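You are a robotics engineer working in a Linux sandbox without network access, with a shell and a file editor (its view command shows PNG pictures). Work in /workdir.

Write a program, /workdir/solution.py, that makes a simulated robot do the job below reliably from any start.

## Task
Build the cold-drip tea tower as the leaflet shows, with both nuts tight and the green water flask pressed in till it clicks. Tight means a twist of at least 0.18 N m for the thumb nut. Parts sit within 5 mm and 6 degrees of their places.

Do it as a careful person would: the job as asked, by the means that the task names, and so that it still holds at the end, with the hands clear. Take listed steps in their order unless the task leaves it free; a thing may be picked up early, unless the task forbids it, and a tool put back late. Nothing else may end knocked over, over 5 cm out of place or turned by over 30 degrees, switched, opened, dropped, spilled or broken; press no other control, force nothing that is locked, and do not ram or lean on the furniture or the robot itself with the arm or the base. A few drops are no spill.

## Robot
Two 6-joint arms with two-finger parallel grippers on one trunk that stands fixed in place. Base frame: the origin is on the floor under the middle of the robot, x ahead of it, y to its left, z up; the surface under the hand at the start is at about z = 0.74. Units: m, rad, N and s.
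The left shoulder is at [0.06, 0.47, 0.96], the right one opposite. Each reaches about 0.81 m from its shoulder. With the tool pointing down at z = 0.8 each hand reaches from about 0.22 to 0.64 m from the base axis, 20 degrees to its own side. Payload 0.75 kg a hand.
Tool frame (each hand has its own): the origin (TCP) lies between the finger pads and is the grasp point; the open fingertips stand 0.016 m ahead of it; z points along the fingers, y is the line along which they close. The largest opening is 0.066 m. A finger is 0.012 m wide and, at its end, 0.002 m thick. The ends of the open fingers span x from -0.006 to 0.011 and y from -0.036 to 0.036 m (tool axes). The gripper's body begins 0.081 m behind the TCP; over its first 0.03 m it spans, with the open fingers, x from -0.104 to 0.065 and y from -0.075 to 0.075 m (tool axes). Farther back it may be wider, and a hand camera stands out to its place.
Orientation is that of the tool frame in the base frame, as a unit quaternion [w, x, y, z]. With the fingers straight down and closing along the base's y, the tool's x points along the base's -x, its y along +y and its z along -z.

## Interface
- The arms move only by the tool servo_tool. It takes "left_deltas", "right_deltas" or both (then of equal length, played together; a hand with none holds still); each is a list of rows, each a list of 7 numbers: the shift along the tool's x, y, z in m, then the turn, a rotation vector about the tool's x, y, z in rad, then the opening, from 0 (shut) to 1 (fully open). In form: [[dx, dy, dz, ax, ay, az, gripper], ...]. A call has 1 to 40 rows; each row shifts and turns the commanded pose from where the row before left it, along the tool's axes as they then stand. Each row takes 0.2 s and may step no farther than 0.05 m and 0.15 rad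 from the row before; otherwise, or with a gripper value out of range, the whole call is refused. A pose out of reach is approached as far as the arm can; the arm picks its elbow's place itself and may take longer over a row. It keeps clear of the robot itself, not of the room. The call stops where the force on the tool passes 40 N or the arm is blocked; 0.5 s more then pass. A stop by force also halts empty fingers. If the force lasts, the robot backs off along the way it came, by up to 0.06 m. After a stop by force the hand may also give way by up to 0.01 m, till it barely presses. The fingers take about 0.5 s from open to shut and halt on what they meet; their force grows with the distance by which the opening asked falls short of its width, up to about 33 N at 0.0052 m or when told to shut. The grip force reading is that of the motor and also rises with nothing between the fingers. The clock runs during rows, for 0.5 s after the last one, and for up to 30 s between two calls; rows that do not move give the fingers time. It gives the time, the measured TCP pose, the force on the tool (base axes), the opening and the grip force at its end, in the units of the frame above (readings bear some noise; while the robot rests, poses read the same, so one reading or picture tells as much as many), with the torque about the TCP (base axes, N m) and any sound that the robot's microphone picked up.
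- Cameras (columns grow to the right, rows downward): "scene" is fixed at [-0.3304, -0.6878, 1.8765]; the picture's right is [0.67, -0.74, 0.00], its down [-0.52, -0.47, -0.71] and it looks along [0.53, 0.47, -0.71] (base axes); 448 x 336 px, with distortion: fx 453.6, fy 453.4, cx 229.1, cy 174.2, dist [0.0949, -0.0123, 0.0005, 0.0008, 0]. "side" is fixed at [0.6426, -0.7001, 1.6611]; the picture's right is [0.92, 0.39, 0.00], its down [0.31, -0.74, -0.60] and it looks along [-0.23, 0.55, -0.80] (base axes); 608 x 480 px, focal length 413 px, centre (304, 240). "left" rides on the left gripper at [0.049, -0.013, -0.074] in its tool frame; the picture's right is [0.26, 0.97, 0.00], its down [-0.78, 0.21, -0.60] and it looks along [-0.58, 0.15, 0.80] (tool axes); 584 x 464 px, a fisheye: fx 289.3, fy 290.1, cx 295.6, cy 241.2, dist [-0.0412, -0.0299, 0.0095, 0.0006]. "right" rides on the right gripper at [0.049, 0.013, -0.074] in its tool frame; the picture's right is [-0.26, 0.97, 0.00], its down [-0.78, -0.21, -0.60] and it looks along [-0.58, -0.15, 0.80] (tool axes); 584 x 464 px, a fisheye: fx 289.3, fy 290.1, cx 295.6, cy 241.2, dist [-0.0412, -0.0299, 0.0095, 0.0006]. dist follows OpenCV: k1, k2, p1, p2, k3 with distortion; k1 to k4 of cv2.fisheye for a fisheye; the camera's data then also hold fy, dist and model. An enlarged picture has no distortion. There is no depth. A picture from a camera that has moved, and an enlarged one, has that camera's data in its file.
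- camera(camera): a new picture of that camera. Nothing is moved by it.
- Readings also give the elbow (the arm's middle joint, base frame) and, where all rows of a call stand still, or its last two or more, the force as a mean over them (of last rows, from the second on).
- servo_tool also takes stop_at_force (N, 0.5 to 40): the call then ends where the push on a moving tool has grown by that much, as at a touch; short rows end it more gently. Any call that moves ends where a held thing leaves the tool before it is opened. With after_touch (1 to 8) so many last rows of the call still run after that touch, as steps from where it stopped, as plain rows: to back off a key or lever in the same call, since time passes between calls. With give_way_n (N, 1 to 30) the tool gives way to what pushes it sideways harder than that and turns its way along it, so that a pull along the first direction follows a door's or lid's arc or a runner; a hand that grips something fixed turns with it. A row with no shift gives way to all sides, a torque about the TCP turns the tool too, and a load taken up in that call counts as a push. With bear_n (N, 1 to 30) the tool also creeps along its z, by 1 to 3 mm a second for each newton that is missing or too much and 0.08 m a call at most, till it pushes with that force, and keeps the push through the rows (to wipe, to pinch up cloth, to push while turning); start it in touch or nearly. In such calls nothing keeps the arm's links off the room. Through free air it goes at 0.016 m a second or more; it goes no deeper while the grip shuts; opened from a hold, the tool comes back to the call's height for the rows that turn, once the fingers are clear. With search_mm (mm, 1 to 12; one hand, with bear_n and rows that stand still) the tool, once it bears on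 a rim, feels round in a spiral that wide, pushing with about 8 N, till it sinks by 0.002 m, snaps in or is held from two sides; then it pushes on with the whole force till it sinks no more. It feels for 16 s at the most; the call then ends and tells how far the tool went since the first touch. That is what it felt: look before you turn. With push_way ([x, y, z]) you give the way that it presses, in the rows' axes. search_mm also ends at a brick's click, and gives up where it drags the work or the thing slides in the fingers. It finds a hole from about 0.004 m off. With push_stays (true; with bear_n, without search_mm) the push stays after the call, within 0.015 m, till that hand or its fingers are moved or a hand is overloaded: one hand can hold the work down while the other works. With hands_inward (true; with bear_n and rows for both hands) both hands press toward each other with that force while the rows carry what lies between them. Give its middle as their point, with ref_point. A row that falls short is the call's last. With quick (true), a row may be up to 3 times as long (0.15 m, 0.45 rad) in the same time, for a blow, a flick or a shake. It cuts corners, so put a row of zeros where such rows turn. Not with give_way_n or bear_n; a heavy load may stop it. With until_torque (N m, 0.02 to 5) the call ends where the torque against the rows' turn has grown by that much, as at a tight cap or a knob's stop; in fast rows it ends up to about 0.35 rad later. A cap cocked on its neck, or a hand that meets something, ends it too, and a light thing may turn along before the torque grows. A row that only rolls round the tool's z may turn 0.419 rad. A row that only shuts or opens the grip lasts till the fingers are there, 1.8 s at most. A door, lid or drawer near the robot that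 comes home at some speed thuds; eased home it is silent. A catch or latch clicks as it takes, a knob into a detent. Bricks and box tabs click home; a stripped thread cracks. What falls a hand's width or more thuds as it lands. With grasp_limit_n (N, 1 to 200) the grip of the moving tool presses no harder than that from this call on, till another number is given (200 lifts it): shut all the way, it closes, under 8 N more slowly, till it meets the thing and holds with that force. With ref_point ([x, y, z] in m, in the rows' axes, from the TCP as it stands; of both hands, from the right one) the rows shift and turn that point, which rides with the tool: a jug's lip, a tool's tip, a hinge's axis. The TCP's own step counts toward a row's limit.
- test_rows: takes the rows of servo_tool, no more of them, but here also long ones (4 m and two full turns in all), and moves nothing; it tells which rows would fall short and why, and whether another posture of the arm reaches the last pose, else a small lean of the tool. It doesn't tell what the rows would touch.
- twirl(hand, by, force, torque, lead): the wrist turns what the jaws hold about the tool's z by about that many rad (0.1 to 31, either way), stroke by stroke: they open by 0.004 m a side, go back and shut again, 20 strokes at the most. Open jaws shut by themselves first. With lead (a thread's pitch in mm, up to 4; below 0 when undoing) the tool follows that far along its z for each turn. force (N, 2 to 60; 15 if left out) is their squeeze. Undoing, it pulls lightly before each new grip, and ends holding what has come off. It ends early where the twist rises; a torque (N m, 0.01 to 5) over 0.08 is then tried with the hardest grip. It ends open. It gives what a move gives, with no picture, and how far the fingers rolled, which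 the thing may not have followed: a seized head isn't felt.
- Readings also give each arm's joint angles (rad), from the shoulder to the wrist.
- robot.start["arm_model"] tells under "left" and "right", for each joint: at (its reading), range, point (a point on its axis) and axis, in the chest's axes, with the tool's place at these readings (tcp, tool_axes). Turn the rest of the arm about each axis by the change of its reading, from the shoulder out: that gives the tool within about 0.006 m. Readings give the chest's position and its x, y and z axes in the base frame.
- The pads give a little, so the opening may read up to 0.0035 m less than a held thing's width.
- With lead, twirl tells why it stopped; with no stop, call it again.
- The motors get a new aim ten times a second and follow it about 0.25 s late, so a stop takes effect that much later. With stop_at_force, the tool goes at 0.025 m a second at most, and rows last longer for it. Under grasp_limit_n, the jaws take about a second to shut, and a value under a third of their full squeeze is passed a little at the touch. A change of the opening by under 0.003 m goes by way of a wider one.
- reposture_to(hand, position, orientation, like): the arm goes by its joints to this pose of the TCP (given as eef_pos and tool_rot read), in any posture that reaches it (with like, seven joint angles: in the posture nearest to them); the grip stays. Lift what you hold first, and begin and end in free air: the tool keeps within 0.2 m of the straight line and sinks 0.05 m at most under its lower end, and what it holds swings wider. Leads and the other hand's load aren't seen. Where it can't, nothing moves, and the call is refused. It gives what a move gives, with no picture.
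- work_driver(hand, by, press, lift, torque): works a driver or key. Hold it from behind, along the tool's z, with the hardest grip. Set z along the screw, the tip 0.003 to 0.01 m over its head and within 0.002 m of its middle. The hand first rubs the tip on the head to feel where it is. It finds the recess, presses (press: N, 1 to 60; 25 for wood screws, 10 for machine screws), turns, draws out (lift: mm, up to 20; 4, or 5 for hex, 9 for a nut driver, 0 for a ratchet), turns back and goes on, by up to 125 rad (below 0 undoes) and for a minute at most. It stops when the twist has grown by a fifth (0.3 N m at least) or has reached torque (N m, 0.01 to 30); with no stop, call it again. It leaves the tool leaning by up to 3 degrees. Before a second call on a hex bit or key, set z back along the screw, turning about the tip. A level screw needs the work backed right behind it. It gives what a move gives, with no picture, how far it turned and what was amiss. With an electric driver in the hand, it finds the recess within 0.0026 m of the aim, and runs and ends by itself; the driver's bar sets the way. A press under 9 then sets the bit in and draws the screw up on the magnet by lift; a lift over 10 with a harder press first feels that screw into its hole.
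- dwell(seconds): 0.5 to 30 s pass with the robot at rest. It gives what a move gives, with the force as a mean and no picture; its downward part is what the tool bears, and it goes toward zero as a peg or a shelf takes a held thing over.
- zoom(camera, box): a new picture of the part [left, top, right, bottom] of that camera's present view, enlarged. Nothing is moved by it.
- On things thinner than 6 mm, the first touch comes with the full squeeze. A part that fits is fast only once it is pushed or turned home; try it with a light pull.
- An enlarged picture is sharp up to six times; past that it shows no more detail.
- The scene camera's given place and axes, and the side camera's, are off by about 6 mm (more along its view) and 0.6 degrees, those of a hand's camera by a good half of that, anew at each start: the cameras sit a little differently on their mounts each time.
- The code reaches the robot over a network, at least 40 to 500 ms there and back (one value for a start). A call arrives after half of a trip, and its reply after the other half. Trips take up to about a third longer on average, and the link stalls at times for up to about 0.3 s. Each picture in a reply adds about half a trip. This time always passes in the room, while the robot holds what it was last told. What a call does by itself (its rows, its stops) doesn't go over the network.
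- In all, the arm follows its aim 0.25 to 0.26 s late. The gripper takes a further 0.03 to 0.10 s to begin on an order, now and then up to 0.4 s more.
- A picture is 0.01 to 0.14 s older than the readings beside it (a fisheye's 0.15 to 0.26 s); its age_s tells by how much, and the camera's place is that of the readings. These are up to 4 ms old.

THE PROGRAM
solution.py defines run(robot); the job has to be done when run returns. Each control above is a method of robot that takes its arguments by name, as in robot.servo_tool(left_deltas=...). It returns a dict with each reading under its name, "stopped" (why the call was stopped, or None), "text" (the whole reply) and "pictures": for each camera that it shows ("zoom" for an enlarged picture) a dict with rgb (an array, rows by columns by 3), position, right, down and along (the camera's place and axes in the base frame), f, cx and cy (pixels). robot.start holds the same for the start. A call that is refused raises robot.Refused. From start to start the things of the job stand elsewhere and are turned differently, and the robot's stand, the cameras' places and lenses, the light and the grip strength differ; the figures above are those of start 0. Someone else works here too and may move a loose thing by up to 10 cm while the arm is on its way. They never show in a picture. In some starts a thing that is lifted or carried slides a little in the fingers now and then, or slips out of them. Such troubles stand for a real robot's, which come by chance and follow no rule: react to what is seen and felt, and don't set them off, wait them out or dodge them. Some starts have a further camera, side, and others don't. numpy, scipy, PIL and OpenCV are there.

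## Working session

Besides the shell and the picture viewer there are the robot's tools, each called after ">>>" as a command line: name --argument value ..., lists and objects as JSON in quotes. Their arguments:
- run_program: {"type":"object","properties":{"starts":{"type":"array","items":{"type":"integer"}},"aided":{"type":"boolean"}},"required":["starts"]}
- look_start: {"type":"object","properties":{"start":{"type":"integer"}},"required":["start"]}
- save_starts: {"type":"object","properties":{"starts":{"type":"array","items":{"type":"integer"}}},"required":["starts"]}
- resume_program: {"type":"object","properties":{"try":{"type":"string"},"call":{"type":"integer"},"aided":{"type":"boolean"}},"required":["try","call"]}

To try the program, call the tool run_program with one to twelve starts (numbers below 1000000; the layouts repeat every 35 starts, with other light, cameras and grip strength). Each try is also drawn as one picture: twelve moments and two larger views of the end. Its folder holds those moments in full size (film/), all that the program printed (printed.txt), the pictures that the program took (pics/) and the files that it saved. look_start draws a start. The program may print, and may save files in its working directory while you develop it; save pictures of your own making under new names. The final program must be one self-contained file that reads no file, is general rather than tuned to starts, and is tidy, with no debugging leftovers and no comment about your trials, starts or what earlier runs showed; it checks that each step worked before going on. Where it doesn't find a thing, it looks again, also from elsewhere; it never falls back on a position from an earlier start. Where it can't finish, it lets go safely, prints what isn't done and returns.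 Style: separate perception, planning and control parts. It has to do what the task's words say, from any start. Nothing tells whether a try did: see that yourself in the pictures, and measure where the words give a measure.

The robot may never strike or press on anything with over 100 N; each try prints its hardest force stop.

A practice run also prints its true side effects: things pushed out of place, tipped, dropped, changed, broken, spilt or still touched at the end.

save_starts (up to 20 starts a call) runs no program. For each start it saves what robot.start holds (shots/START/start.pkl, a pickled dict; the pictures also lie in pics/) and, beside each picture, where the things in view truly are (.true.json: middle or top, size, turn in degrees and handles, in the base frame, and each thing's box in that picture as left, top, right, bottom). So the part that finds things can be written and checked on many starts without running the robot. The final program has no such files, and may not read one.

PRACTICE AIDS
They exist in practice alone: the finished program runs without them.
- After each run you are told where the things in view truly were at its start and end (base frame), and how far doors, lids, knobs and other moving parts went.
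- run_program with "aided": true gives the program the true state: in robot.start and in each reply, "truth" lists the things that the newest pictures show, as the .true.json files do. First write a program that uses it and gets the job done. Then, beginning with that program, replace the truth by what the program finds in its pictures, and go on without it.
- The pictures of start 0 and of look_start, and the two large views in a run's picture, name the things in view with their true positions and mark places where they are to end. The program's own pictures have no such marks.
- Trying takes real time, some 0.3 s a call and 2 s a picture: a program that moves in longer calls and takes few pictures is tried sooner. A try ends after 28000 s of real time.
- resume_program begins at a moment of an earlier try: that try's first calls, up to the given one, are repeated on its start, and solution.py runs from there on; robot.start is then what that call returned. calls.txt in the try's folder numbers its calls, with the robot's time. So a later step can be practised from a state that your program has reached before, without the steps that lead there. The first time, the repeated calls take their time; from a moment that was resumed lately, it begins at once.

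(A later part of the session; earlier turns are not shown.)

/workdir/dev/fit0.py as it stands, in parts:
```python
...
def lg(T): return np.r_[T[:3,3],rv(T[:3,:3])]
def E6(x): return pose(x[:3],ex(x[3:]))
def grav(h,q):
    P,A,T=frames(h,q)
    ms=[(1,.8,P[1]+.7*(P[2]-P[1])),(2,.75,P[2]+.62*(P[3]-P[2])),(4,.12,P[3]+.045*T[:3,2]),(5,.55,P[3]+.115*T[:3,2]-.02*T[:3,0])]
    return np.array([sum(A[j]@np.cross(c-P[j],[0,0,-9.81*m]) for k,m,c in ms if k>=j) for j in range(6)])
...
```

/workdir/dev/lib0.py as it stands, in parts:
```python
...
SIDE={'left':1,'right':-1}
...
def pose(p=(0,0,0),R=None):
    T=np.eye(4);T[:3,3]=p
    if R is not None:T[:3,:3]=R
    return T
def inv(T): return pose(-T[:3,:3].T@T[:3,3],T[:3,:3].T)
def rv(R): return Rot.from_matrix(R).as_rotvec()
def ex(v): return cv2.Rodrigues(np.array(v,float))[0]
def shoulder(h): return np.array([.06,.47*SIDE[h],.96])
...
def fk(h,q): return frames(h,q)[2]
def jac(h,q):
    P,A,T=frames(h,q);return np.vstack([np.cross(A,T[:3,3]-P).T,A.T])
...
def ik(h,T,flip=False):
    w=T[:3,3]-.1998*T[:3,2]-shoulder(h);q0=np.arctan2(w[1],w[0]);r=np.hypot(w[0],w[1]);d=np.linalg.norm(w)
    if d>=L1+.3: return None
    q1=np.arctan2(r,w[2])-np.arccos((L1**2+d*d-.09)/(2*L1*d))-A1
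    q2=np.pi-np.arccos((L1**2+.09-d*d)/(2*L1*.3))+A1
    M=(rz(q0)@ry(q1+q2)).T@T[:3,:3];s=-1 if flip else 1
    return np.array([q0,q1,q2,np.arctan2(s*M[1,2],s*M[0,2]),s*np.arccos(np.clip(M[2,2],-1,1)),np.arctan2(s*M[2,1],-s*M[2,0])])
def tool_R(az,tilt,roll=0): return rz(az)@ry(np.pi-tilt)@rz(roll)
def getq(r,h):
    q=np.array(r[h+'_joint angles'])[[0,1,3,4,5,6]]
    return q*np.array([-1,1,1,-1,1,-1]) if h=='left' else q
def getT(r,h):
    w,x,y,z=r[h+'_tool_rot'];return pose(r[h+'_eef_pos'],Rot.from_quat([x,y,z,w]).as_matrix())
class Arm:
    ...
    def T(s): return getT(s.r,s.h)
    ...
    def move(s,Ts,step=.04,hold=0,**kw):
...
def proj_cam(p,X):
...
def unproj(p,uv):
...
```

```bash
cd /workdir/dev; export OMP_NUM_THREADS=1; python3 -c "
from fit0 import *
np.set_printoptions(precision=1)
L=pickle.load(open('ba_004_start6.pkl','rb'))
for e in L[:36]:
    if e['n']<40: continue
    q=getq(e['r'],e['h']);T0=fk(e['h'],q);M=inv(T0)@e['C0'];T=e['C']@inv(M)
    print(e['n'],np.degrees(q).round(),(T[:3,3]-T0[:3,3])*1e3,np.degrees(rv(T0[:3,:3].T@T[:3,:3])),np.degrees(rv(T[:3,:3]@T0[:3,:3].T)),np.degrees(ik(e['h'],T)-q),grav(e['h'],q)[3:5])
for run in ('004_start0','004_start16','004_start6'):
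  L=pickle.load(open(f'ba_{run}.pkl','rb'))
  for h in SIDE:
    l=[e for e in L if e['h']==h]
    for f in (lambda e:fk(h,getq(e['r'],h)),lambda e:getT(e['r'],h)):
      A=np.vstack([np.c_[f(e)[:3,:3],np.eye(3)] for e in l]);b=np.concatenate([e['C0'][:3,3]-f(e)[:3,3] for e in l]);x=np.linalg.lstsq(A,b)[0];print(h,x*1e3,round((A@x-b).std()*1e3,2))
"
```

```text
120 [-62.  23.  92.  14.  51. -51.] [ 7.3  4.3 -2.3] [-4.4 -1.3  5.4] [ 5.  -3.2 -3.7] [-0.7  1.4 -1.5  4.9  2.8  1.7] [-0.2  0.2]
65 [-21.  25.  78.   5.  67. -45.] [-10.5  10.2  -7.5] [-4.5 -1.1  4.4] [ 5.3  0.8 -3.5] [-1.  -0.7  2.8  4.6  0.4  1.3] [-0.1  0.2]
158 [-14.   8. 116. -54.  28.  73.] [-13.3 -14.4 -10.4] [1.5 1.7 6.5] [ 3.6 -1.4 -5.8] [-2.5  0.3  1.1  1.7 -0.6  3.7] [0.2 0.1]
92 [ -4.  21. 108. -78.  54. 120.] [-19.5 -18.6  -7. ] [3.1 0.3 5.7] [ 1.5 -3.  -5.6] [-2.4 -0.4  2.1 -0.1  0.3  5.8] [ 0.4 -0.3]
213 [-12.   6.  81. -19.  68.  54.] [-11.    1.2 -13.8] [-0.6  3.8  4.4] [ 5.  -0.3 -2.9] [-1.8 -1.2  3.1  4.3 -0.6  1.7] [0.3 0.3]
273 [-48.  12. 107.  43.  36. -86.] [3.8 4.3 0.2] [-3.3 -2.8  6. ] [ 6.5 -2.8 -2. ] [-1.1  1.1 -0.7  5.7  3.5  0.4] [-0.3  0.2]
123 [-16.   9. 105.  -5.  61.  41.] [-11.7   1.7 -10.1] [-1.2  3.4  4.8] [ 3.8  0.6 -4.6] [-1.9 -0.2  2.2  3.7 -0.3  1.2] [0.1 0.1]
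65 [-56.  18.  90. -31.  18.  41.] [-5.5 -8.6 -7.3] [0.1 2.1 7.2] [ 4.3 -4.7 -3.8] [-1.4  1.5 -2.1  7.9  1.5 -1.3] [0.1 0.5]
62 [-31. -20. 143. -45.  36.  89.] [-13.7 -11.  -10.3] [2.  1.5 6.5] [ 2.8 -2.1 -6.1] [-4.6  1.3  0.3  2.6 -1.8  1.4] [0.3 0.1]
102 [-53.   6.  73.   1. 104.   3.] [ 1.7  5.6 -6. ] [-4.   2.2  1.9] [ 4.1 -2.  -2. ] [-1.4  0.5  0.8  4.2  0.8  1.4] [-0.   0.1]
91 [-39.  17.  98.  -3.  61.  33.] [-3.6  2.6 -6.3] [-1.8  3.4  4.9] [ 3.9 -1.  -4.8] [-1.7  0.8 -0.   4.   1.   1.4] [0.1 0.1]
108 [-49.  40.  64.   6.  60. -24.] [ 3.1  5.5 -3.3] [-4.6  0.5  4.8] [ 5.4 -2.3 -3.1] [-0.9  1.3 -1.7  4.8  2.8  1.6] [-0.1  0.3]
59 [-50.  30.  74. -10.  67.  30.] [-0.4  2.4 -7.3] [-2.4  3.4  4.5] [ 3.8 -2.5 -4.2] [-1.3  1.1 -0.9  4.3  1.4  1.6] [0.1 0.2]
92 [-61.  -1. 131.  40.  25. -59.] [ 6.6 -3.  -2.6] [-3.7 -0.8  6.5] [ 5.2 -4.4 -3.3] [-1.6  2.2 -1.5  7.4  3.2 -1.7] [-0.2  0.2]
146 [-27.  -5. 131. -59.  18.  81.] [-12.  -15.6  -8.3] [2.  0.7 6.9] [ 3.2 -2.1 -6.1] [-3.   1.   0.2  0.5 -0.7  4.6] [0.2 0.2]
108 [-43.  14. 105.  26.  50. -85.] [-0.6  8.9 -2.7] [-3.1 -3.3  5.4] [ 6.1 -1.1 -3.4] [-1.1  0.6  0.7  5.2  2.1  0.6] [-0.3  0.1]
152 [-38.  50.  42.   6.  83. -68.] [-5.3 12.  -2.6] [-4.1 -2.8  3.1] [ 5.3 -0.4 -2.4] [-0.9 -0.8  2.3  4.2  1.3  1.6] [-0.2  0.1]
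118 [-30.  12. 110. -14.  31.  42.] [-8.2 -4.4 -9.8] [-0.3  2.6  6.4] [ 4.5 -1.1 -5.2] [-2.1  0.9  0.1  5.1  0.5  0.3] [0.1 0.4]
168 [-56.  32.  67.   4.  74. -45.] [ 4.6  8.  -4.8] [-4.8 -1.6  3.9] [ 4.9 -2.7 -3.2] [-0.9  1.  -0.6  4.8  2.   1.8] [-0.1  0.1]
184 [ -70.   49.   50.   52.   58. -104.] [9.7 4.4 9. ] [-2.5 -4.8  4.8] [ 5.6 -4.5  0.6] [-0.3  2.6 -4.9  3.8  4.9  4.4] [-0.5  0.1]
102 [-32.   5. 120.  -3.  51.   1.] [-7.   1.5 -8.6] [-3.2  2.   5.3] [ 4.  -0.3 -5.2] [-2.4  1.   0.6  4.4  0.3  0.2] [0.  0.2]
268 [-47.  36.  64.   7.  63. -43.] [ 1.9  7.6 -3.7] [-4.7 -1.   4.5] [ 5.7 -2.1 -2.8] [-0.9  0.9 -0.9  4.9  2.6  1.5] [-0.1  0.3]
44 [-30.  11. 108.  -7.  70. -30.] [ -7.9   9.2 -10.5] [-4.4 -0.3  4.7] [ 3.4 -0.2 -5.4] [-1.5  0.3  1.9  3.9 -0.4  2. ] [ 0. -0.]
83 [-28. -11. 140.  30.  20. -70.] [-5.1  0.9 -8.3] [-3.3 -1.   6.4] [ 6.4 -0.5 -3.4] [-3.1  1.3  0.6 10.9  2.7 -6.6] [-0.1  0.3]
106 [-35.  52.  31. -38.  71.  40.] [ -8.3   2.1 -27. ] [-1.3  5.2  3. ] [ 5.3 -1.8 -2.5] [-1.3 -0.2  3.1  4.5 -0.1  2.2] [0.4 0.3]
191 [-53.   7. 116.  37.  47. -86.] [4.3 4.4 0.7] [-3.2 -3.3  5.3] [ 6.  -2.4 -2.9] [-1.3  1.3 -0.5  5.2  3.   0.5] [-0.3  0. ]
264 [ -56.   -3.  134.   82.   30. -129.] [ 7.1 -4.1  5.6] [-1.4 -4.2  6.2] [ 5.4 -5.2 -1.6] [-1.7  1.9 -1.2  4.7  4.9  0.9] [-0.3 -0.2]
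229 [-39.  27.  78.   4.  70. -45.] [-2.2  9.5 -4.5] [-4.7 -1.2  4.1] [ 5.1 -0.9 -3.6] [-1.1  0.3  0.6  4.5  1.6  1.5] [-0.1  0.1]
266 [-25.  -6. 118.  -0.  35. -26.] [ -7.5   2.2 -11.8] [-3.6  0.7  6.1] [ 6.2 -0.4 -3.5] [-2.2  0.4  1.2  7.   0.8 -1.5] [-0.   0.5]
162 [-44.  22.  56.  -0. 101.  17.] [-1.7  5.8 -5.6] [-3.3  3.   2. ] [ 4.2 -1.4 -2. ] [-1.4  0.   1.1  4.1  0.7  1.4] [0.  0.1]
141 [-26.  16.  68.   9.  88. -31.] [-9.2 11.8 -5.6] [-4.8 -0.1  2.8] [ 5.2  0.5 -1.9] [-1.1 -1.3  3.3  4.3  0.6  1.3] [-0.2  0.2]
266 [-47.  31.  28.   5. 116. -34.] [-4.9 13.5 -7. ] [-4.5  0.2  0.8] [ 4.5 -0.6 -0.3] [-0.8 -3.5  7.9  3.9 -1.6  1.2] [-0.1  0.1]
128 [-21.  -3. 125. -36.  32.  70.] [-11.9  -9.6 -11.6] [1.3 1.9 6.5] [ 3.6 -1.2 -5.7] [-2.7  0.7  0.8  3.  -0.7  2.2] [0.2 0.2]
left [ 48.4 -12.9 -74.1  -0.8   0.7  -0.3] 0.27
left [ 48.5 -12.8 -73.9  -0.9   0.7  -0.1] 0.17
right [ 48.4  12.9 -73.9   0.2  -1.    0.5] 0.25
right [ 48.5  12.9 -74.1   0.3  -1.    0.4] 0.18
left [ 48.6 -13.  -74.1   1.2   0.3  -0.1] 0.27
left [ 48.6 -12.9 -73.9   1.1   0.3  -0. ] 0.17
right [ 48.5  12.9 -73.9  -1.    0.3   0.6] 0.27
right [ 48.6  12.8 -74.   -1.    0.4   0.6] 0.17
left [ 48.6 -12.9 -74.3  -1.2   0.2  -0.3] 0.28
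left [ 48.5 -12.9 -74.2  -1.3   0.3  -0.3] 0.17
right [ 48.5  12.9 -74.    0.9  -1.    0.7] 0.32
right [ 48.6  12.9 -74.    1.   -1.1   0.8] 0.22
```

```bash
cd /workdir/dev; cat > fit1.py <<'E'
from fit0 import *
import sys
np.set_printoptions(precision=1)
def RV(v): return Rot.from_rotvec(v).as_matrix()
AX=np.array([[0,0,1],[0,1,0],[0,1,0],[0,0,1],[0,1,0],[0,0,1.]]);LK=np.array([[0,0,0],[0,0,0],[.05955,0,.3],[0,0,.3],[0,0,0],[0,0,0]])
def fkv(h,Q,geo):
    n=len(Q);R=np.tile(np.eye(3),(n,1,1));p=np.tile(shoulder(h),(n,1))
    for j in range(6):
        p=p+R@(LK[j]+geo[j,:3]);R=R@ex(geo[j,3:])@RV(Q[:,j:j+1]*AX[j])
    return R,p+R@[0,0,.1998]
for run in sys.argv[1:]:
  L=pickle.load(open(f'ba_{run}.pkl','rb'))
  for h in SIDE:
    l=[e for e in L if e['h']==h and e['n']>80]
    M=E6(np.mean([lg(inv(fk(h,getq(e['r'],h)))@e['C0']) for e in l],0));M[:3,3]=[.0485,-.0129*SIDE[h],-.074]
    off=np.mean([e['C0'][:3,3]-(fk(h,getq(e['r'],h))@M)[:3,3] for e in l],0)
    Q=np.array([ik(h,pose(-off)@e['C0']@inv(M)) for e in l]);G=np.array([grav(h,q) for q in Q]);C=np.array([e['C'] for e in l])
    for name,use in (('base',(0,0,0)),('sag',(1,0,0)),('sag+lash',(1,1,0)),('sag+lash+geo',(1,1,1))):
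      def res(x,raw=False):
        geo=x[25:].reshape(6,6).copy();geo[1:]*=use[2]*.2
        R,p=fkv(h,Q+x[:6]*[0,1,1,1,1,0]+use[0]*x[12:18]*G+use[1]*x[18:24]*np.tanh(G/.03)*[0,0,0,1,1,1],geo)
        N=E6(x[6:12])@M;p=p+R@N[:3,3];R=R@N[:3,:3]
        out=np.c_[(C[:,:3,3]-[.4,0,1])*(1+x[24])+[.4,0,1]-p,Rot.from_matrix(C[:,:3,:3]@R.transpose(0,2,1)).as_rotvec()]
        out[:,:3]+=np.cross(out[:,3:],R[:,:,2]*.2)
        if raw: return out
        return np.r_[(out/[.0004,.0004,.0004,.0015,.0015,.0015]).ravel(),x/.05]
      s=least_squares(res,np.zeros(61),max_nfev=10);s=least_squares(res,s.x,loss='soft_l1',max_nfev=30,x_scale=.01);r=res(s.x,True);y=s.x*1e3
      print(run,h,name,1.48*np.median(np.abs(r),0)*1e3,r.std(0)*1e3)
      if name=='sag+lash':print('  base',y[25:31],'off',y[1:5],'mount',y[6:12],'scale',y[24].round(1),'\n     sag',y[13:18],'lash',y[21:24])
E
export OMP_NUM_THREADS=1; python3 fit1.py 004_start0 004_start16 004_start6
```

```text
004_start0 left base [0.2 0.3 0.3 0.8 1.  0.7] [0.3 0.3 0.3 0.8 1.5 0.9]
004_start0 left sag [0.2 0.3 0.2 0.7 1.  0.8] [0.2 0.3 0.3 0.7 1.5 0.9]
004_start0 left sag+lash [0.2 0.3 0.2 0.9 1.  0.9] [0.2 0.3 0.3 0.7 1.5 0.8]
  base [ 0.4 -0.4  6.   6.4  3.6 -1. ] off [ 2.9 -0.8  4.9 16.5] mount [-3.6  2.   4.  -3.  -3.6 10.9] scale -0.6 
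     sag [ 0.2  0.4  0.6  1.7 -5.5] lash [-0.1 -0.5  0.8]
004_start0 left sag+lash+geo [0.2 0.2 0.3 0.9 0.7 1. ] [0.2 0.3 0.3 0.7 1.4 0.8]
004_start0 right base [0.2 0.3 0.3 0.7 1.4 0.4] [0.6 0.3 0.3 0.8 1.2 0.9]
004_start0 right sag [0.2 0.2 0.4 0.6 1.3 0.4] [0.6 0.3 0.3 0.8 1.2 0.9]
004_start0 right sag+lash [0.2 0.2 0.3 0.6 1.2 0.4] [0.6 0.3 0.3 0.7 1.1 0.9]
  base [-1.7  1.7 -1.2  5.1 10.5  9.2] off [ -0.2  -6.5 -27.8  12. ] mount [  1.5   2.5  -5.1  -6.8  -4.7 -45.8] scale -0.4 
     sag [ 0.1 -0.1  0.8 -2.8  0.5] lash [-0.4  0.8 -0. ]
004_start0 right sag+lash+geo [0.2 0.2 0.3 0.5 1.2 0.4] [0.5 0.3 0.3 0.7 1.1 0.8]
004_start16 left base [0.4 0.3 0.2 0.8 0.9 1.1] [0.3 0.3 0.3 0.8 1.1 1. ]
004_start16 left sag [0.3 0.2 0.2 0.8 0.8 1.1] [0.3 0.3 0.3 0.8 1.  1. ]
004_start16 left sag+lash [0.3 0.2 0.2 0.8 0.7 1.1] [0.3 0.3 0.3 0.8 1.  1. ]
  base [ 4.1 -3.5  0.9 -7.4  6.7 -3.2] off [ 4.8  1.5 11.7  7.7] mount [  0.9   0.6  -1.4  -1.8   0.4 -15.1] scale -5.3 
     sag [ 0.1  0.3 -0.5  2.4 -8.6] lash [ 0.1 -0.8 -0.2]
004_start16 left sag+lash+geo [0.2 0.3 0.2 0.5 0.6 1.2] [0.2 0.3 0.3 0.7 1.1 1.1]
004_start16 right base [0.4 0.2 0.7 1.1 1.3 0.9] [0.6 0.3 0.6 0.9 1.4 1.2]
004_start16 right sag [0.4 0.2 0.6 1.1 1.4 0.9] [0.6 0.3 0.5 0.9 1.4 1.1]
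004_start16 right sag+lash [0.4 0.2 0.6 1.  1.3 1. ] [0.6 0.3 0.5 0.9 1.3 1.1]
  base [-8.7 -4.6  6.  -7.6 11.6 -1.3] off [  1.3  -3.7  10.1 -48.8] mount [ -4.4   3.9   2.1  -6.1  -4.6 -19.9] scale -2.9 
     sag [ 0.3 -0.4  2.1 -2.2  1.9] lash [-0.1  0.7  1. ]
004_start16 right sag+lash+geo [0.4 0.2 0.5 0.9 1.4 0.9] [0.6 0.3 0.5 0.8 1.4 0.9]
004_start6 left base [0.4 0.4 0.5 0.9 1.7 1.3] [0.9 1.1 3.3 4.4 6.  2. ]
004_start6 left sag [0.3 0.5 0.4 0.8 1.3 1.3] [0.9 1.1 3.3 4.4 5.9 2. ]
004_start6 left sag+lash [0.3 0.4 0.3 0.8 1.4 1.1] [0.9 1.  3.3 4.4 5.9 1.9]
  base [-11.2 -12.5  -6.9 -11.2  -3.7   9.3] off [-5.7 11.7 72.1 50.6] mount [-2.3  2.8  5.3 -8.  -4.4 60.5] scale 7.6 
     sag [  0.4  -3.3  -0.1   2.  -14.3] lash [-1.  -0.8  1.7]
004_start6 left sag+lash+geo [0.3 0.3 0.3 0.5 1.2 0.9] [0.6 0.8 2.6 4.2 5.6 1.7]
004_start6 right base [0.7 1.2 1.  4.4 3.4 3.4] [ 3.1  6.7  5.6 23.9 16.4 14.5]
004_start6 right sag [0.7 1.9 1.4 6.5 5.5 6.2] [ 2.6  6.6  5.4 22.8 15.9 13.6]
004_start6 right sag+lash [0.7 2.  1.7 6.4 5.8 6.8] [ 2.6  6.5  5.3 22.5 15.5 13.6]
  base [11.7 -9.4  9.  -9.6 -7.5 19.3] off [ 3.  17.4 27.5 28.6] mount [-2.4 -0.4 -0.8 -4.5 -1.4  9.1] scale 2.4 
     sag [ -0.6  -3.8 -16.5  -8.8  -9.5] lash [-3.9  0.1 -0.7]
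004_start6 right sag+lash+geo [0.6 1.  1.  6.5 9.3 6.1] [ 1.6  1.4  2.8 22.1 13.  13.4]
```

```bash
cd /workdir/dev; export OMP_NUM_THREADS=1; cat > zc.py <<'E'
from lib0 import *
from scipy.optimize import least_squares
np.set_printoptions(precision=2)
def cmp(p,z):
    h,w=p['rgb'].shape[:2];u,v=np.meshgrid(np.arange(w),np.arange(h));uv=np.c_[u.ravel(),v.ravel()].astype(float)
    B=unproj(p,uv+.5);m=(proj_cam(z,B)-.5).reshape(h,w,2).astype(np.float32)
    k=z['f']/p['f'];g=cv2.GaussianBlur(z['rgb'].mean(2).astype(np.float32),(0,0),.7*k)
    W=cv2.remap(g,m,None,cv2.INTER_LINEAR);H,Wd=g.shape;ok=(m[...,0]>10)&(m[...,1]>10)&(m[...,0]<Wd-10)&(m[...,1]<H-10)
    G=p['rgb'].mean(2).astype(np.float32)
    pts=cv2.goodFeaturesToTrack(W,200,.02,4,mask=cv2.erode(ok.astype(np.uint8),np.ones((13,13))))
    W=W*G[ok].mean()/W[ok].mean()
    q,st,_=cv2.calcOpticalFlowPyrLK(np.clip(W,0,255).astype(np.uint8),G.astype(np.uint8),pts,None,winSize=(13,13),maxLevel=0)
    return pts[:,0],(q-pts)[:,0]
for s in (17,12):
  d=pickle.load(open(f'../runs/006_start{s}/log.pkl','rb'))
  for cam in('left','right','scene','side'):
    l=[e for e in d['log']+d['fixed'] if e.get('h',e.get('cam'))==cam]
    R=[cmp(e['pic'],e['zoom']) for e in l]
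    print(s,cam,l[0]['pic']['f'],l[0]['pic']['cx'],l[0]['pic']['cy'],[(int(e['zoom']['f']),*np.median(r[1],0).round(2).tolist()) for e,r in zip(l,R)][:0],np.array([np.median(r[1],0) for r in R]).T)
    P=np.vstack([r[0] for r in R]);D=np.vstack([r[1] for r in R]);P=P-[l[0]['pic']['cx'],l[0]['pic']['cy']]
    x=least_squares(lambda x:(x[:2]+P*x[2]/1e3-D).ravel(),np.zeros(3),loss='cauchy',f_scale=.1).x;print('  shift,scale(1e-3)',x)
E
python3 zc.py
```

```text
17 left 289.3 295.6 241.2 [] [[-0.2  -0.2   0.03 -0.22 -0.53 -0.1  -0.27 -0.22 -0.11]
 [-1.03 -0.68  0.02 -0.29 -0.2  -0.16 -0.43 -0.31 -0.06]]
  shift,scale(1e-3) [-0.2  -0.66 -0.21]
17 right 289.3 295.6 241.2 [] [[-0.07 -0.25 -0.05  0.3  -0.25 -0.21 -0.05 -0.25 -0.24 -0.18 -0.33  0.17]
 [-0.14 -0.29 -0.23 -0.4   0.25 -0.53 -0.47 -0.49 -0.72 -0.22 -0.7  -0.57]]
  shift,scale(1e-3) [-0.23 -0.33  1.37]
17 scene 265.0 229.1 174.2 [] [[ 0.04  0.08 -0.02  0.09  0.21 -0.04 -0.05  0.02  0.2  -0.03  0.15  0.36  0.21  0.12 -0.02  0.2 ]
 [ 0.01  0.06 -0.07 -0.    0.31  0.14 -0.   -0.3  -0.4  -0.12  0.01  0.   -0.07 -0.1   0.08  0.39]]
  shift,scale(1e-3) [ 0.04  0.02 -0.27]
17 side 461.3 304.0 240.0 [] [[ 0.02  0.01  0.03  0.01  0.03 -0.    0.24 -0.1   0.12  0.04  0.08 -0.17  0.09  0.17 -0.01  0.05]
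 [ 0.01  0.02 -0.06  0.01  0.13  0.02  0.1   0.22 -0.12 -0.15  0.08  0.21 -0.42  0.08  0.02  0.15]]
  shift,scale(1e-3) [ 0.03  0.01 -0.57]
12 left 289.3 295.6 241.2 [] [[-0.32 -0.23 -0.23 -0.08  0.08 -0.27]
 [-0.58 -0.23 -0.88 -0.24  0.04 -0.23]]
  shift,scale(1e-3) [-0.26 -0.38  0.88]
12 right 289.3 295.6 241.2 [] [[-0.07 -0.15 -0.16 -0.22 -0.01 -0.2  -0.43  0.06 -0.24]
 [-0.03 -0.11 -0.23 -0.34 -0.54 -0.33 -0.35 -0.25 -0.1 ]]
  shift,scale(1e-3) [-0.23 -0.22  1.53]
12 scene 309.7 229.1 174.2 [] [[ 0.03  0.02  0.03 -0.04  0.22  0.1   0.03 -0.25  0.13  0.06 -0.06 -0.08 -0.08  0.02  0.14  0.23]
 [-0.02 -0.03 -0.04  0.01  0.09  0.    0.12  0.15 -0.51 -0.09  0.14 -0.23 -0.07  0.08 -0.03  0.36]]
  shift,scale(1e-3) [ 0.04 -0.   -0.51]
12 side 659.4 304.0 240.0 [] [[ 0.01  0.03 -0.02  0.17  0.12  0.13  0.13 -0.09  0.16  0.19  0.13  0.02  0.04  0.21  0.12 -0.07]
 [-0.04 -0.05 -0.06 -0.2   0.06  0.1   0.05  0.07 -0.32 -0.13 -0.16  0.   -0.17 -0.12 -0.32  0.16]]
  shift,scale(1e-3) [ 0.04 -0.04 -0.29]
```

```bash
cd /workdir/dev; export OMP_NUM_THREADS=1; python3 -c "
from fit0 import *
np.set_printoptions(precision=1)
u,v=np.meshgrid(np.arange(200),np.arange(200))
for sg in (1.5,3,6):
  g=(255*np.exp(-((u-100.2)**2+(v-90)**2)/2/sg**2)).astype(np.uint8)
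  print([k.pt for k in cv2.SIFT_create(1500,3,.012,10,1.3,True).detect(g)][:1],[k.pt for k in cv2.SIFT_create(1500,3,.012,10,1.3,enable_precise_upscale=True).detect(g)][:1])
for run in ('004_start0','004_start16','004_start6'):
  L=pickle.load(open(f'ba_{run}.pkl','rb'))
  for h in SIDE:
    l=[e for e in L if e['h']==h]
    Q=np.array([getq(e['r'],h) for e in l]);QC=np.array([ik(h,e['cmd']) for e in l]);S=np.sign(np.diff(Q,axis=0));D=(QC-Q)[1:];G=np.array([grav(h,q) for q in Q])[1:]
    tau=np.array([jac(h,q).T@np.r_[e['r'][h+'_force'],e['r'][h+'_moment']] for e,q in zip(l,Q)])[1:]
    print(run,h,'mean',D.mean(0)*1e3,'absdev',np.median(np.abs(D-D.mean(0)),0)*1e3,'tau',np.median(np.abs(tau),0).round(2).tolist(),'kp',np.array([-np.polyfit(D[:,j],tau[:,j],1)[0] for j in range(6)]),'corr',[round(np.corrcoef(D[:,j],tau[:,j])[0,1].item(),2) for j in range(6)])
    if run=='004_start0' and h=='right':
        for a,b,c in zip(D[:16],tau,S): print(a*1e3,b.round(2).tolist(),c)
"
```

```text
[(100.20001220703125, 90.0)] [(100.20001220703125, 90.0)]
[(100.19457244873047, 90.0)] [(100.19457244873047, 90.0)]
[(100.19246673583984, 90.0)] [(100.19246673583984, 90.0)]
004_start0 left mean [ 1.7 -1.4 -0.4 -4.2 -0.1 -0.2] absdev [ 2.1 13.1  5.6  4.9  4.   4.9] tau [0.2, 0.27, 1.03, 0.08, 0.68, 0.01] kp [39.4  4.1 68.4 -3.4  3.2 -0.3] corr [-0.31, -0.13, -0.51, 0.24, -0.03, 0.11]
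004_start0 right mean [ 211.5   49.7  -57.7 -227.1   -1.6  468.1] absdev [207.1  70.4  66.6 220.3  12.3 461.6] tau [0.22, 0.31, 0.91, 0.11, 0.56, 0.03] kp [-0.3  0.2 -0.7 -0.   0.4  0. ] corr [0.35, -0.09, 0.17, 0.16, -0.19, -0.19]
[  0.5 -27.2   0.4 -13.6  -4.4   8.6] [0.26, 0.78, 0.08, -0.0, -0.27, -0.03] [-1. -1.  1.  1. -1. -1.]
[ 3.2  5.2  5.3 -4.8 -6.3  2.1] [-0.45, 0.28, 1.38, -0.15, 1.03, -0.04] [ 1.  1. -1. -1.  1.  1.]
[  3.2 -18.4  14.6   1.1 -14.7   0.9] [0.1, 0.08, -1.07, 0.0, -0.61, -0.03] [ 1. -1.  1.  1. -1.  1.]
[  5.1 -11.7 -10.3 -13.2   4.4   8.2] [0.34, 0.63, 0.38, 0.16, -0.21, -0.02] [-1. -1.  1.  1.  1. -1.]
[-0.5 11.3 -0.1 -6.  -9.  10.1] [-0.33, 0.24, 1.23, 0.16, 0.74, 0.03] [ 1.  1. -1. -1. -1.  1.]
[ 1.  11.6  8.9 -6.9  2.3  5.8] [0.39, -0.59, -0.6, 0.14, -0.23, -0.01] [-1.  1.  1.  1.  1. -1.]
[  1.9 -20.7  -1.9 -11.   -3.6   6.4] [-0.28, 0.47, -0.79, 0.03, -0.66, 0.0] [-1. -1.  1.  1. -1. -1.]
[ 6.9 11.9 -4.4 -6.9  0.6  3.7] [-0.26, 0.6, 1.76, -0.14, 0.99, -0.0] [ 1.  1. -1. -1.  1.  1.]
[  4.5  -5.4   3.7 -11.7   5.4   6.6] [0.21, 0.3, -0.58, -0.23, -0.58, -0.01] [ 1. -1.  1. -1.  1.  1.]
[  5.7   8.4  -2.8 -14.5  -3.8   5.5] [0.1, 0.06, 1.15, 0.11, 0.73, 0.02] [-1.  1. -1.  1.  1. -1.]
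[  2.2  10.7 -11.   -4.9   5.2   6.2] [0.4, 0.59, 1.6, 0.03, 1.39, 0.01] [ 1.  1. -1.  1. -1.  1.]
[  4.7 -27.7   8.9  -6.8  -8.9   1.6] [-0.42, 0.29, -1.15, -0.11, -0.91, 0.03] [ 1. -1.  1. -1. -1. -1.]
[  0.5 -22.   12.4  -7.1 -13.9  13.7] [-0.0, -0.01, -1.26, -0.08, -0.71, -0.05] [-1. -1.  1. -1. -1.  1.]
[ 10.7   6.6   4.3 -14.9  -6.4   4.7] [-0.06, 0.59, 1.57, -0.09, 0.88, 0.07] [-1.  1. -1.  1.  1. -1.]
[  0.5  11.3   2.3   0.9  -3.8 -11.8] [-0.02, -0.64, -0.13, -0.0, 0.22, -0.04] [ 1.  1.  1.  1. -1. -1.]
[  4.6 -16.3  -7.3 -10.4   2.7   8.4] [-0.45, 0.82, 0.32, -0.17, -0.26, 0.02] [ 1. -1.  1. -1.  1.  1.]
004_start16 left mean [-0.3 -1.5  0.4  4.8 -2.1 -3.4] absdev [ 2.  15.   7.6  5.4  4.6  4.1] tau [0.23, 0.31, 1.28, 0.09, 0.71, 0.02] kp [-1.3  3.8 57.3 -1.4 23.6 -0. ] corr [0.01, -0.14, -0.44, 0.1, -0.2, 0.0]
004_start16 right mean [ 208.1   47.5  -55.5 -218.8   -2.2  461.4] absdev [206.4  71.2  69.9 216.6   7.6 458.7] tau [0.17, 0.39, 1.33, 0.11, 0.74, 0.03] kp [-0.   0.4 -1.  -0.1  0.5  0. ] corr [0.01, -0.17, 0.17, 0.28, -0.16, -0.03]
004_start6 left mean [-1.   2.1 -4.3  5.9 -0.9 -4.8] absdev [ 2.4 14.5  8.6  5.5  5.   3.7] tau [0.21, 0.31, 1.23, 0.08, 0.74, 0.01] kp [-6.5 -0.5 56.3  0.4 11.5 -0.2] corr [0.07, 0.02, -0.47, -0.03, -0.1, 0.09]
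004_start6 right mean [ -202.6   -61.9    22.2 -1009.8   862.1   637.6] absdev [ 201.3   70.3   23.5 1012.8  869.9  641.2] tau [0.2, 0.41, 0.96, 0.15, 0.66, 0.02] kp [ 0.3 -0.3  0.4  0.   0.1  0. ] corr [-0.29, 0.12, -0.07, -0.06, -0.17, -0.01]
```

```bash
cd /workdir; cat >> dev/lib0.py <<'E'
def fineq(r,h):
    q0=getq(r,h);T=getT(r,h);F=fk(h,q0);e=np.r_[T[:3,3]-F[:3,3],rv(T[:3,:3]@F[:3,:3].T)]
    W=np.array([1/1e-4]*3+[1/1e-3]*3);A=np.vstack([jac(h,q0)*W[:,None],np.eye(6)/6e-4])
    return q0+np.linalg.lstsq(A,np.r_[e*W,np.zeros(6)])[0]
def quat(T):
    x,y,z,w=Rot.from_matrix(T[:3,:3]).as_quat();return [float(w),float(x),float(y),float(z)]
E
cat > solution.py <<'E'
import sys; sys.path.insert(0,'/workdir/dev')
from lib0 import *
def run(robot):
    np.set_printoptions(precision=1)
    f=open('out.txt','w')
    def pr(*a): print(*a,file=f,flush=True)
    h='right';a=Arm(robot,h);rng=np.random.default_rng(0)
    T=pose([.48,-.1,.95],tool_R(.6,.7))
    a.r=robot.reposture_to(hand=h,position=T[:3,3].tolist(),orientation=quat(T));a.cmd=T
    q0=ik(h,T);pr(a.r['time'],(fineq(a.r,h)-q0)*1e3,[l for l in a.r['text'].split('\n') if not l.startswith(('left_','right_','chest'))])
    for d in [0,0,5,10,15,20,30,40,40,40,35,30,25,20,15,10,0,-10,-20,-30,-30,-25,-20,-15,-10,0]:
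        a.move(fk(h,q0+d*1e-3*np.array([1,1,-1,1,1,1])));r=a.r
        pr(d,(fineq(r,h)-q0)*1e3*[1,1,-1,1,1,1],(jac(h,q0).T@np.r_[r[h+'_force'],r[h+'_moment']]).round(2).tolist(),r[h+'_force'])
    for amp in (0,1,1.6):
      for k in range(4):
        T1=pose(rng.uniform(-.03,.03,3))@T;q1=ik(h,T1);D=np.array([3,16,-8,4,4,3])*1e-3*amp
        a.move([T1]+[fk(h,q1+D*s) for s in (1,-.85,.7,-.55,.4,-.25,.1) for _ in range(2)]+[T1])
        pr('dither',amp,(fineq(a.r,h)-q1)*1e3,(a.T[:3,3]-T1[:3,3])*1e3,a.r[h+'_force'])
    a.r=robot.dwell(seconds=10);pr('dwell',(fineq(a.r,h)-q1)*1e3,(a.T[:3,3]-T1[:3,3])*1e3,a.r[h+'_force'])
    def ok(T):
        rows=[];C=a.cmd
        for X in (pose([0,0,.15])@T,T):
            E=inv(C)@X;rows.append([*map(float,E[:3,3]),*map(float,rv(E[:3,:3])),1]);C=X
        t=robot.test_rows(right_deltas=rows)['text'];return t
    pr(ok(T))
    for y,az,tilt,z in ((-.2,0,0,.75),(-.2,1.57,0,.75),(-.2,0,.6,.75),(-.2,0,1.57,.83),(-.2,0,1.57,.87),(-.2,0,1.57,.9),(-.47,0,.6,.75),(-.47,0,0,.75),(-.2,0,0,.83),(-.2,0,0,.85),(-.2,0,0,.87)):
        lo,hi=.1,.6
        for i in range(7):
            x=(lo+hi)/2;t=ok(pose([x,y,z],tool_R(az,tilt)))
            if 'short' in t: lo=x
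            else: hi=x
        pr(y,az,tilt,z,'xmin',round(hi,3))
E
```

```text
(no output)
```

>>> run_program --starts '[6,2]' --aided true

```text
start 6: the program ran to its end; ended at 109 s after 118 calls; force stops 0; side effects: none; picture: runs/007_start6/film.png
truly, at the start (base frame, m): tower post middle [0.542, 0.005, 0.751], turned -89.0 degrees; tower post middle [0.547, 0.073, 0.751], turned -95.0 degrees; square-holed shelf middle [0.733, -0.249, 0.746], turned -97.0 degrees; round-holed shelf middle [0.597, -0.395, 0.746], turned 4.0 degrees; glass carafe middle [0.659, 0.163, 0.782], turned 67.0 degrees; china funnel middle [0.628, 0.319, 0.75], turned 22.0 degrees; leaf chamber middle [0.522, 0.246, 0.777], turned 90.0 degrees; tall sieve middle [0.393, 0.152, 0.769], turned 114.0 degrees; rolled tea ball middle [0.457, -0.158, 0.754], turned -41.0 degrees; drip spreader middle [0.439, -0.482, 0.748], turned -103.0 degrees; brass dripper middle [0.459, -0.306, 0.76], turned 5.0 degrees; walnut lid middle [0.59, -0.565, 0.753], turned -136.0 degrees; thumb nut middle [0.443, -0.081, 0.753], turned -33.0 degrees; thumb nut middle [0.375, -0.303, 0.753], turned 114.0 degrees; green water flask middle [0.534, -0.302, 0.784], turned -3.0 degrees; tiny dish middle [0.41, -0.225, 0.746], turned -90.0 degrees
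truly, at the end (base frame, m): tower post middle [0.542, 0.005, 0.751], turned -89.0 degrees; tower post middle [0.547, 0.073, 0.751], turned -95.0 degrees; square-holed shelf middle [0.733, -0.249, 0.746], turned -97.0 degrees; round-holed shelf middle [0.597, -0.395, 0.746], turned 4.0 degrees; glass carafe middle [0.659, 0.163, 0.782], turned 67.0 degrees; china funnel middle [0.628, 0.319, 0.75], turned 22.0 degrees; leaf chamber middle [0.522, 0.246, 0.777], turned 90.0 degrees; tall sieve middle [0.393, 0.152, 0.769], turned 114.0 degrees; rolled tea ball middle [0.457, -0.158, 0.754], turned -41.0 degrees; drip spreader middle [0.439, -0.482, 0.748], turned -103.0 degrees; brass dripper middle [0.459, -0.306, 0.76], turned 5.0 degrees; walnut lid middle [0.59, -0.565, 0.753], turned -136.0 degrees; thumb nut middle [0.443, -0.081, 0.753], turned -33.0 degrees; thumb nut middle [0.375, -0.303, 0.753], turned 114.0 degrees; green water flask middle [0.534, -0.302, 0.784], turned -3.0 degrees; marble plinth middle [0.58, -0.15, 0.755], turned -90.0 degrees
DESYNC [ 0.5 -0.1  0.9] [0. 0. 0.] [0. 0. 0.] ['time: 16.6', "right joints allow a turn about the tool's z of: [2.618, -3.316]"]

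start 2: the program ran to its end; ended at 102 s after 118 calls; force stops 0; side effects: none; picture: runs/007_start2/film.png
truly, at the start (base frame, m): tower post middle [0.53, 0.051, 0.751], turned -87.0 degrees; tower post middle [0.439, 0.104, 0.751], turned -88.0 degrees; square-holed shelf middle [0.528, -0.249, 0.746], turned 5.0 degrees; round-holed shelf middle [0.658, -0.365, 0.746], turned 157.0 degrees; glass carafe middle [0.329, 0.249, 0.782], turned 18.0 degrees; china funnel middle [0.505, 0.191, 0.75], turned -160.0 degrees; leaf chamber middle [0.574, 0.284, 0.777], turned 35.0 degrees; tall sieve middle [0.425, 0.337, 0.769], turned -123.0 degrees; rolled tea ball middle [0.319, -0.132, 0.752], turned 44.0 degrees; drip spreader middle [0.404, -0.026, 0.748], turned 115.0 degrees; brass dripper middle [0.347, -0.299, 0.76], turned -95.0 degrees; walnut lid middle [0.705, -0.165, 0.753], turned -108.0 degrees; thumb nut middle [0.422, 0.213, 0.753], turned -36.0 degrees; thumb nut middle [0.299, 0.046, 0.753], turned 132.0 degrees; green water flask middle [0.604, -0.568, 0.784], turned -62.0 degrees; tiny dish middle [0.36, -0.175, 0.746], turned -90.0 degrees
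truly, at the end (base frame, m): tower post middle [0.53, 0.051, 0.751], turned -87.0 degrees; tower post middle [0.439, 0.104, 0.751], turned -88.0 degrees; square-holed shelf middle [0.528, -0.249, 0.746], turned 5.0 degrees; round-holed shelf middle [0.658, -0.365, 0.746], turned 157.0 degrees; glass carafe middle [0.329, 0.249, 0.782], turned 18.0 degrees; china funnel middle [0.505, 0.191, 0.75], turned -160.0 degrees; leaf chamber middle [0.574, 0.284, 0.777], turned 35.0 degrees; tall sieve middle [0.425, 0.337, 0.769], turned -123.0 degrees; rolled tea ball middle [0.319, -0.132, 0.752], turned 44.0 degrees; drip spreader middle [0.404, -0.026, 0.748], turned 115.0 degrees; brass dripper middle [0.347, -0.299, 0.76], turned -95.0 degrees; walnut lid middle [0.705, -0.165, 0.753], turned -108.0 degrees; thumb nut middle [0.422, 0.213, 0.753], turned -36.0 degrees; thumb nut middle [0.299, 0.046, 0.753], turned 132.0 degrees; green water flask middle [0.604, -0.568, 0.784], turned -62.0 degrees; marble plinth middle [0.53, -0.1, 0.755], turned -90.0 degrees
DESYNC [ 0.5 -0.1  0.9] [0. 0. 0.] [ 0.  0. -0.] ['time: 15.6', "right joints allow a turn about the tool's z of: [2.618, -3.316]"]
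```

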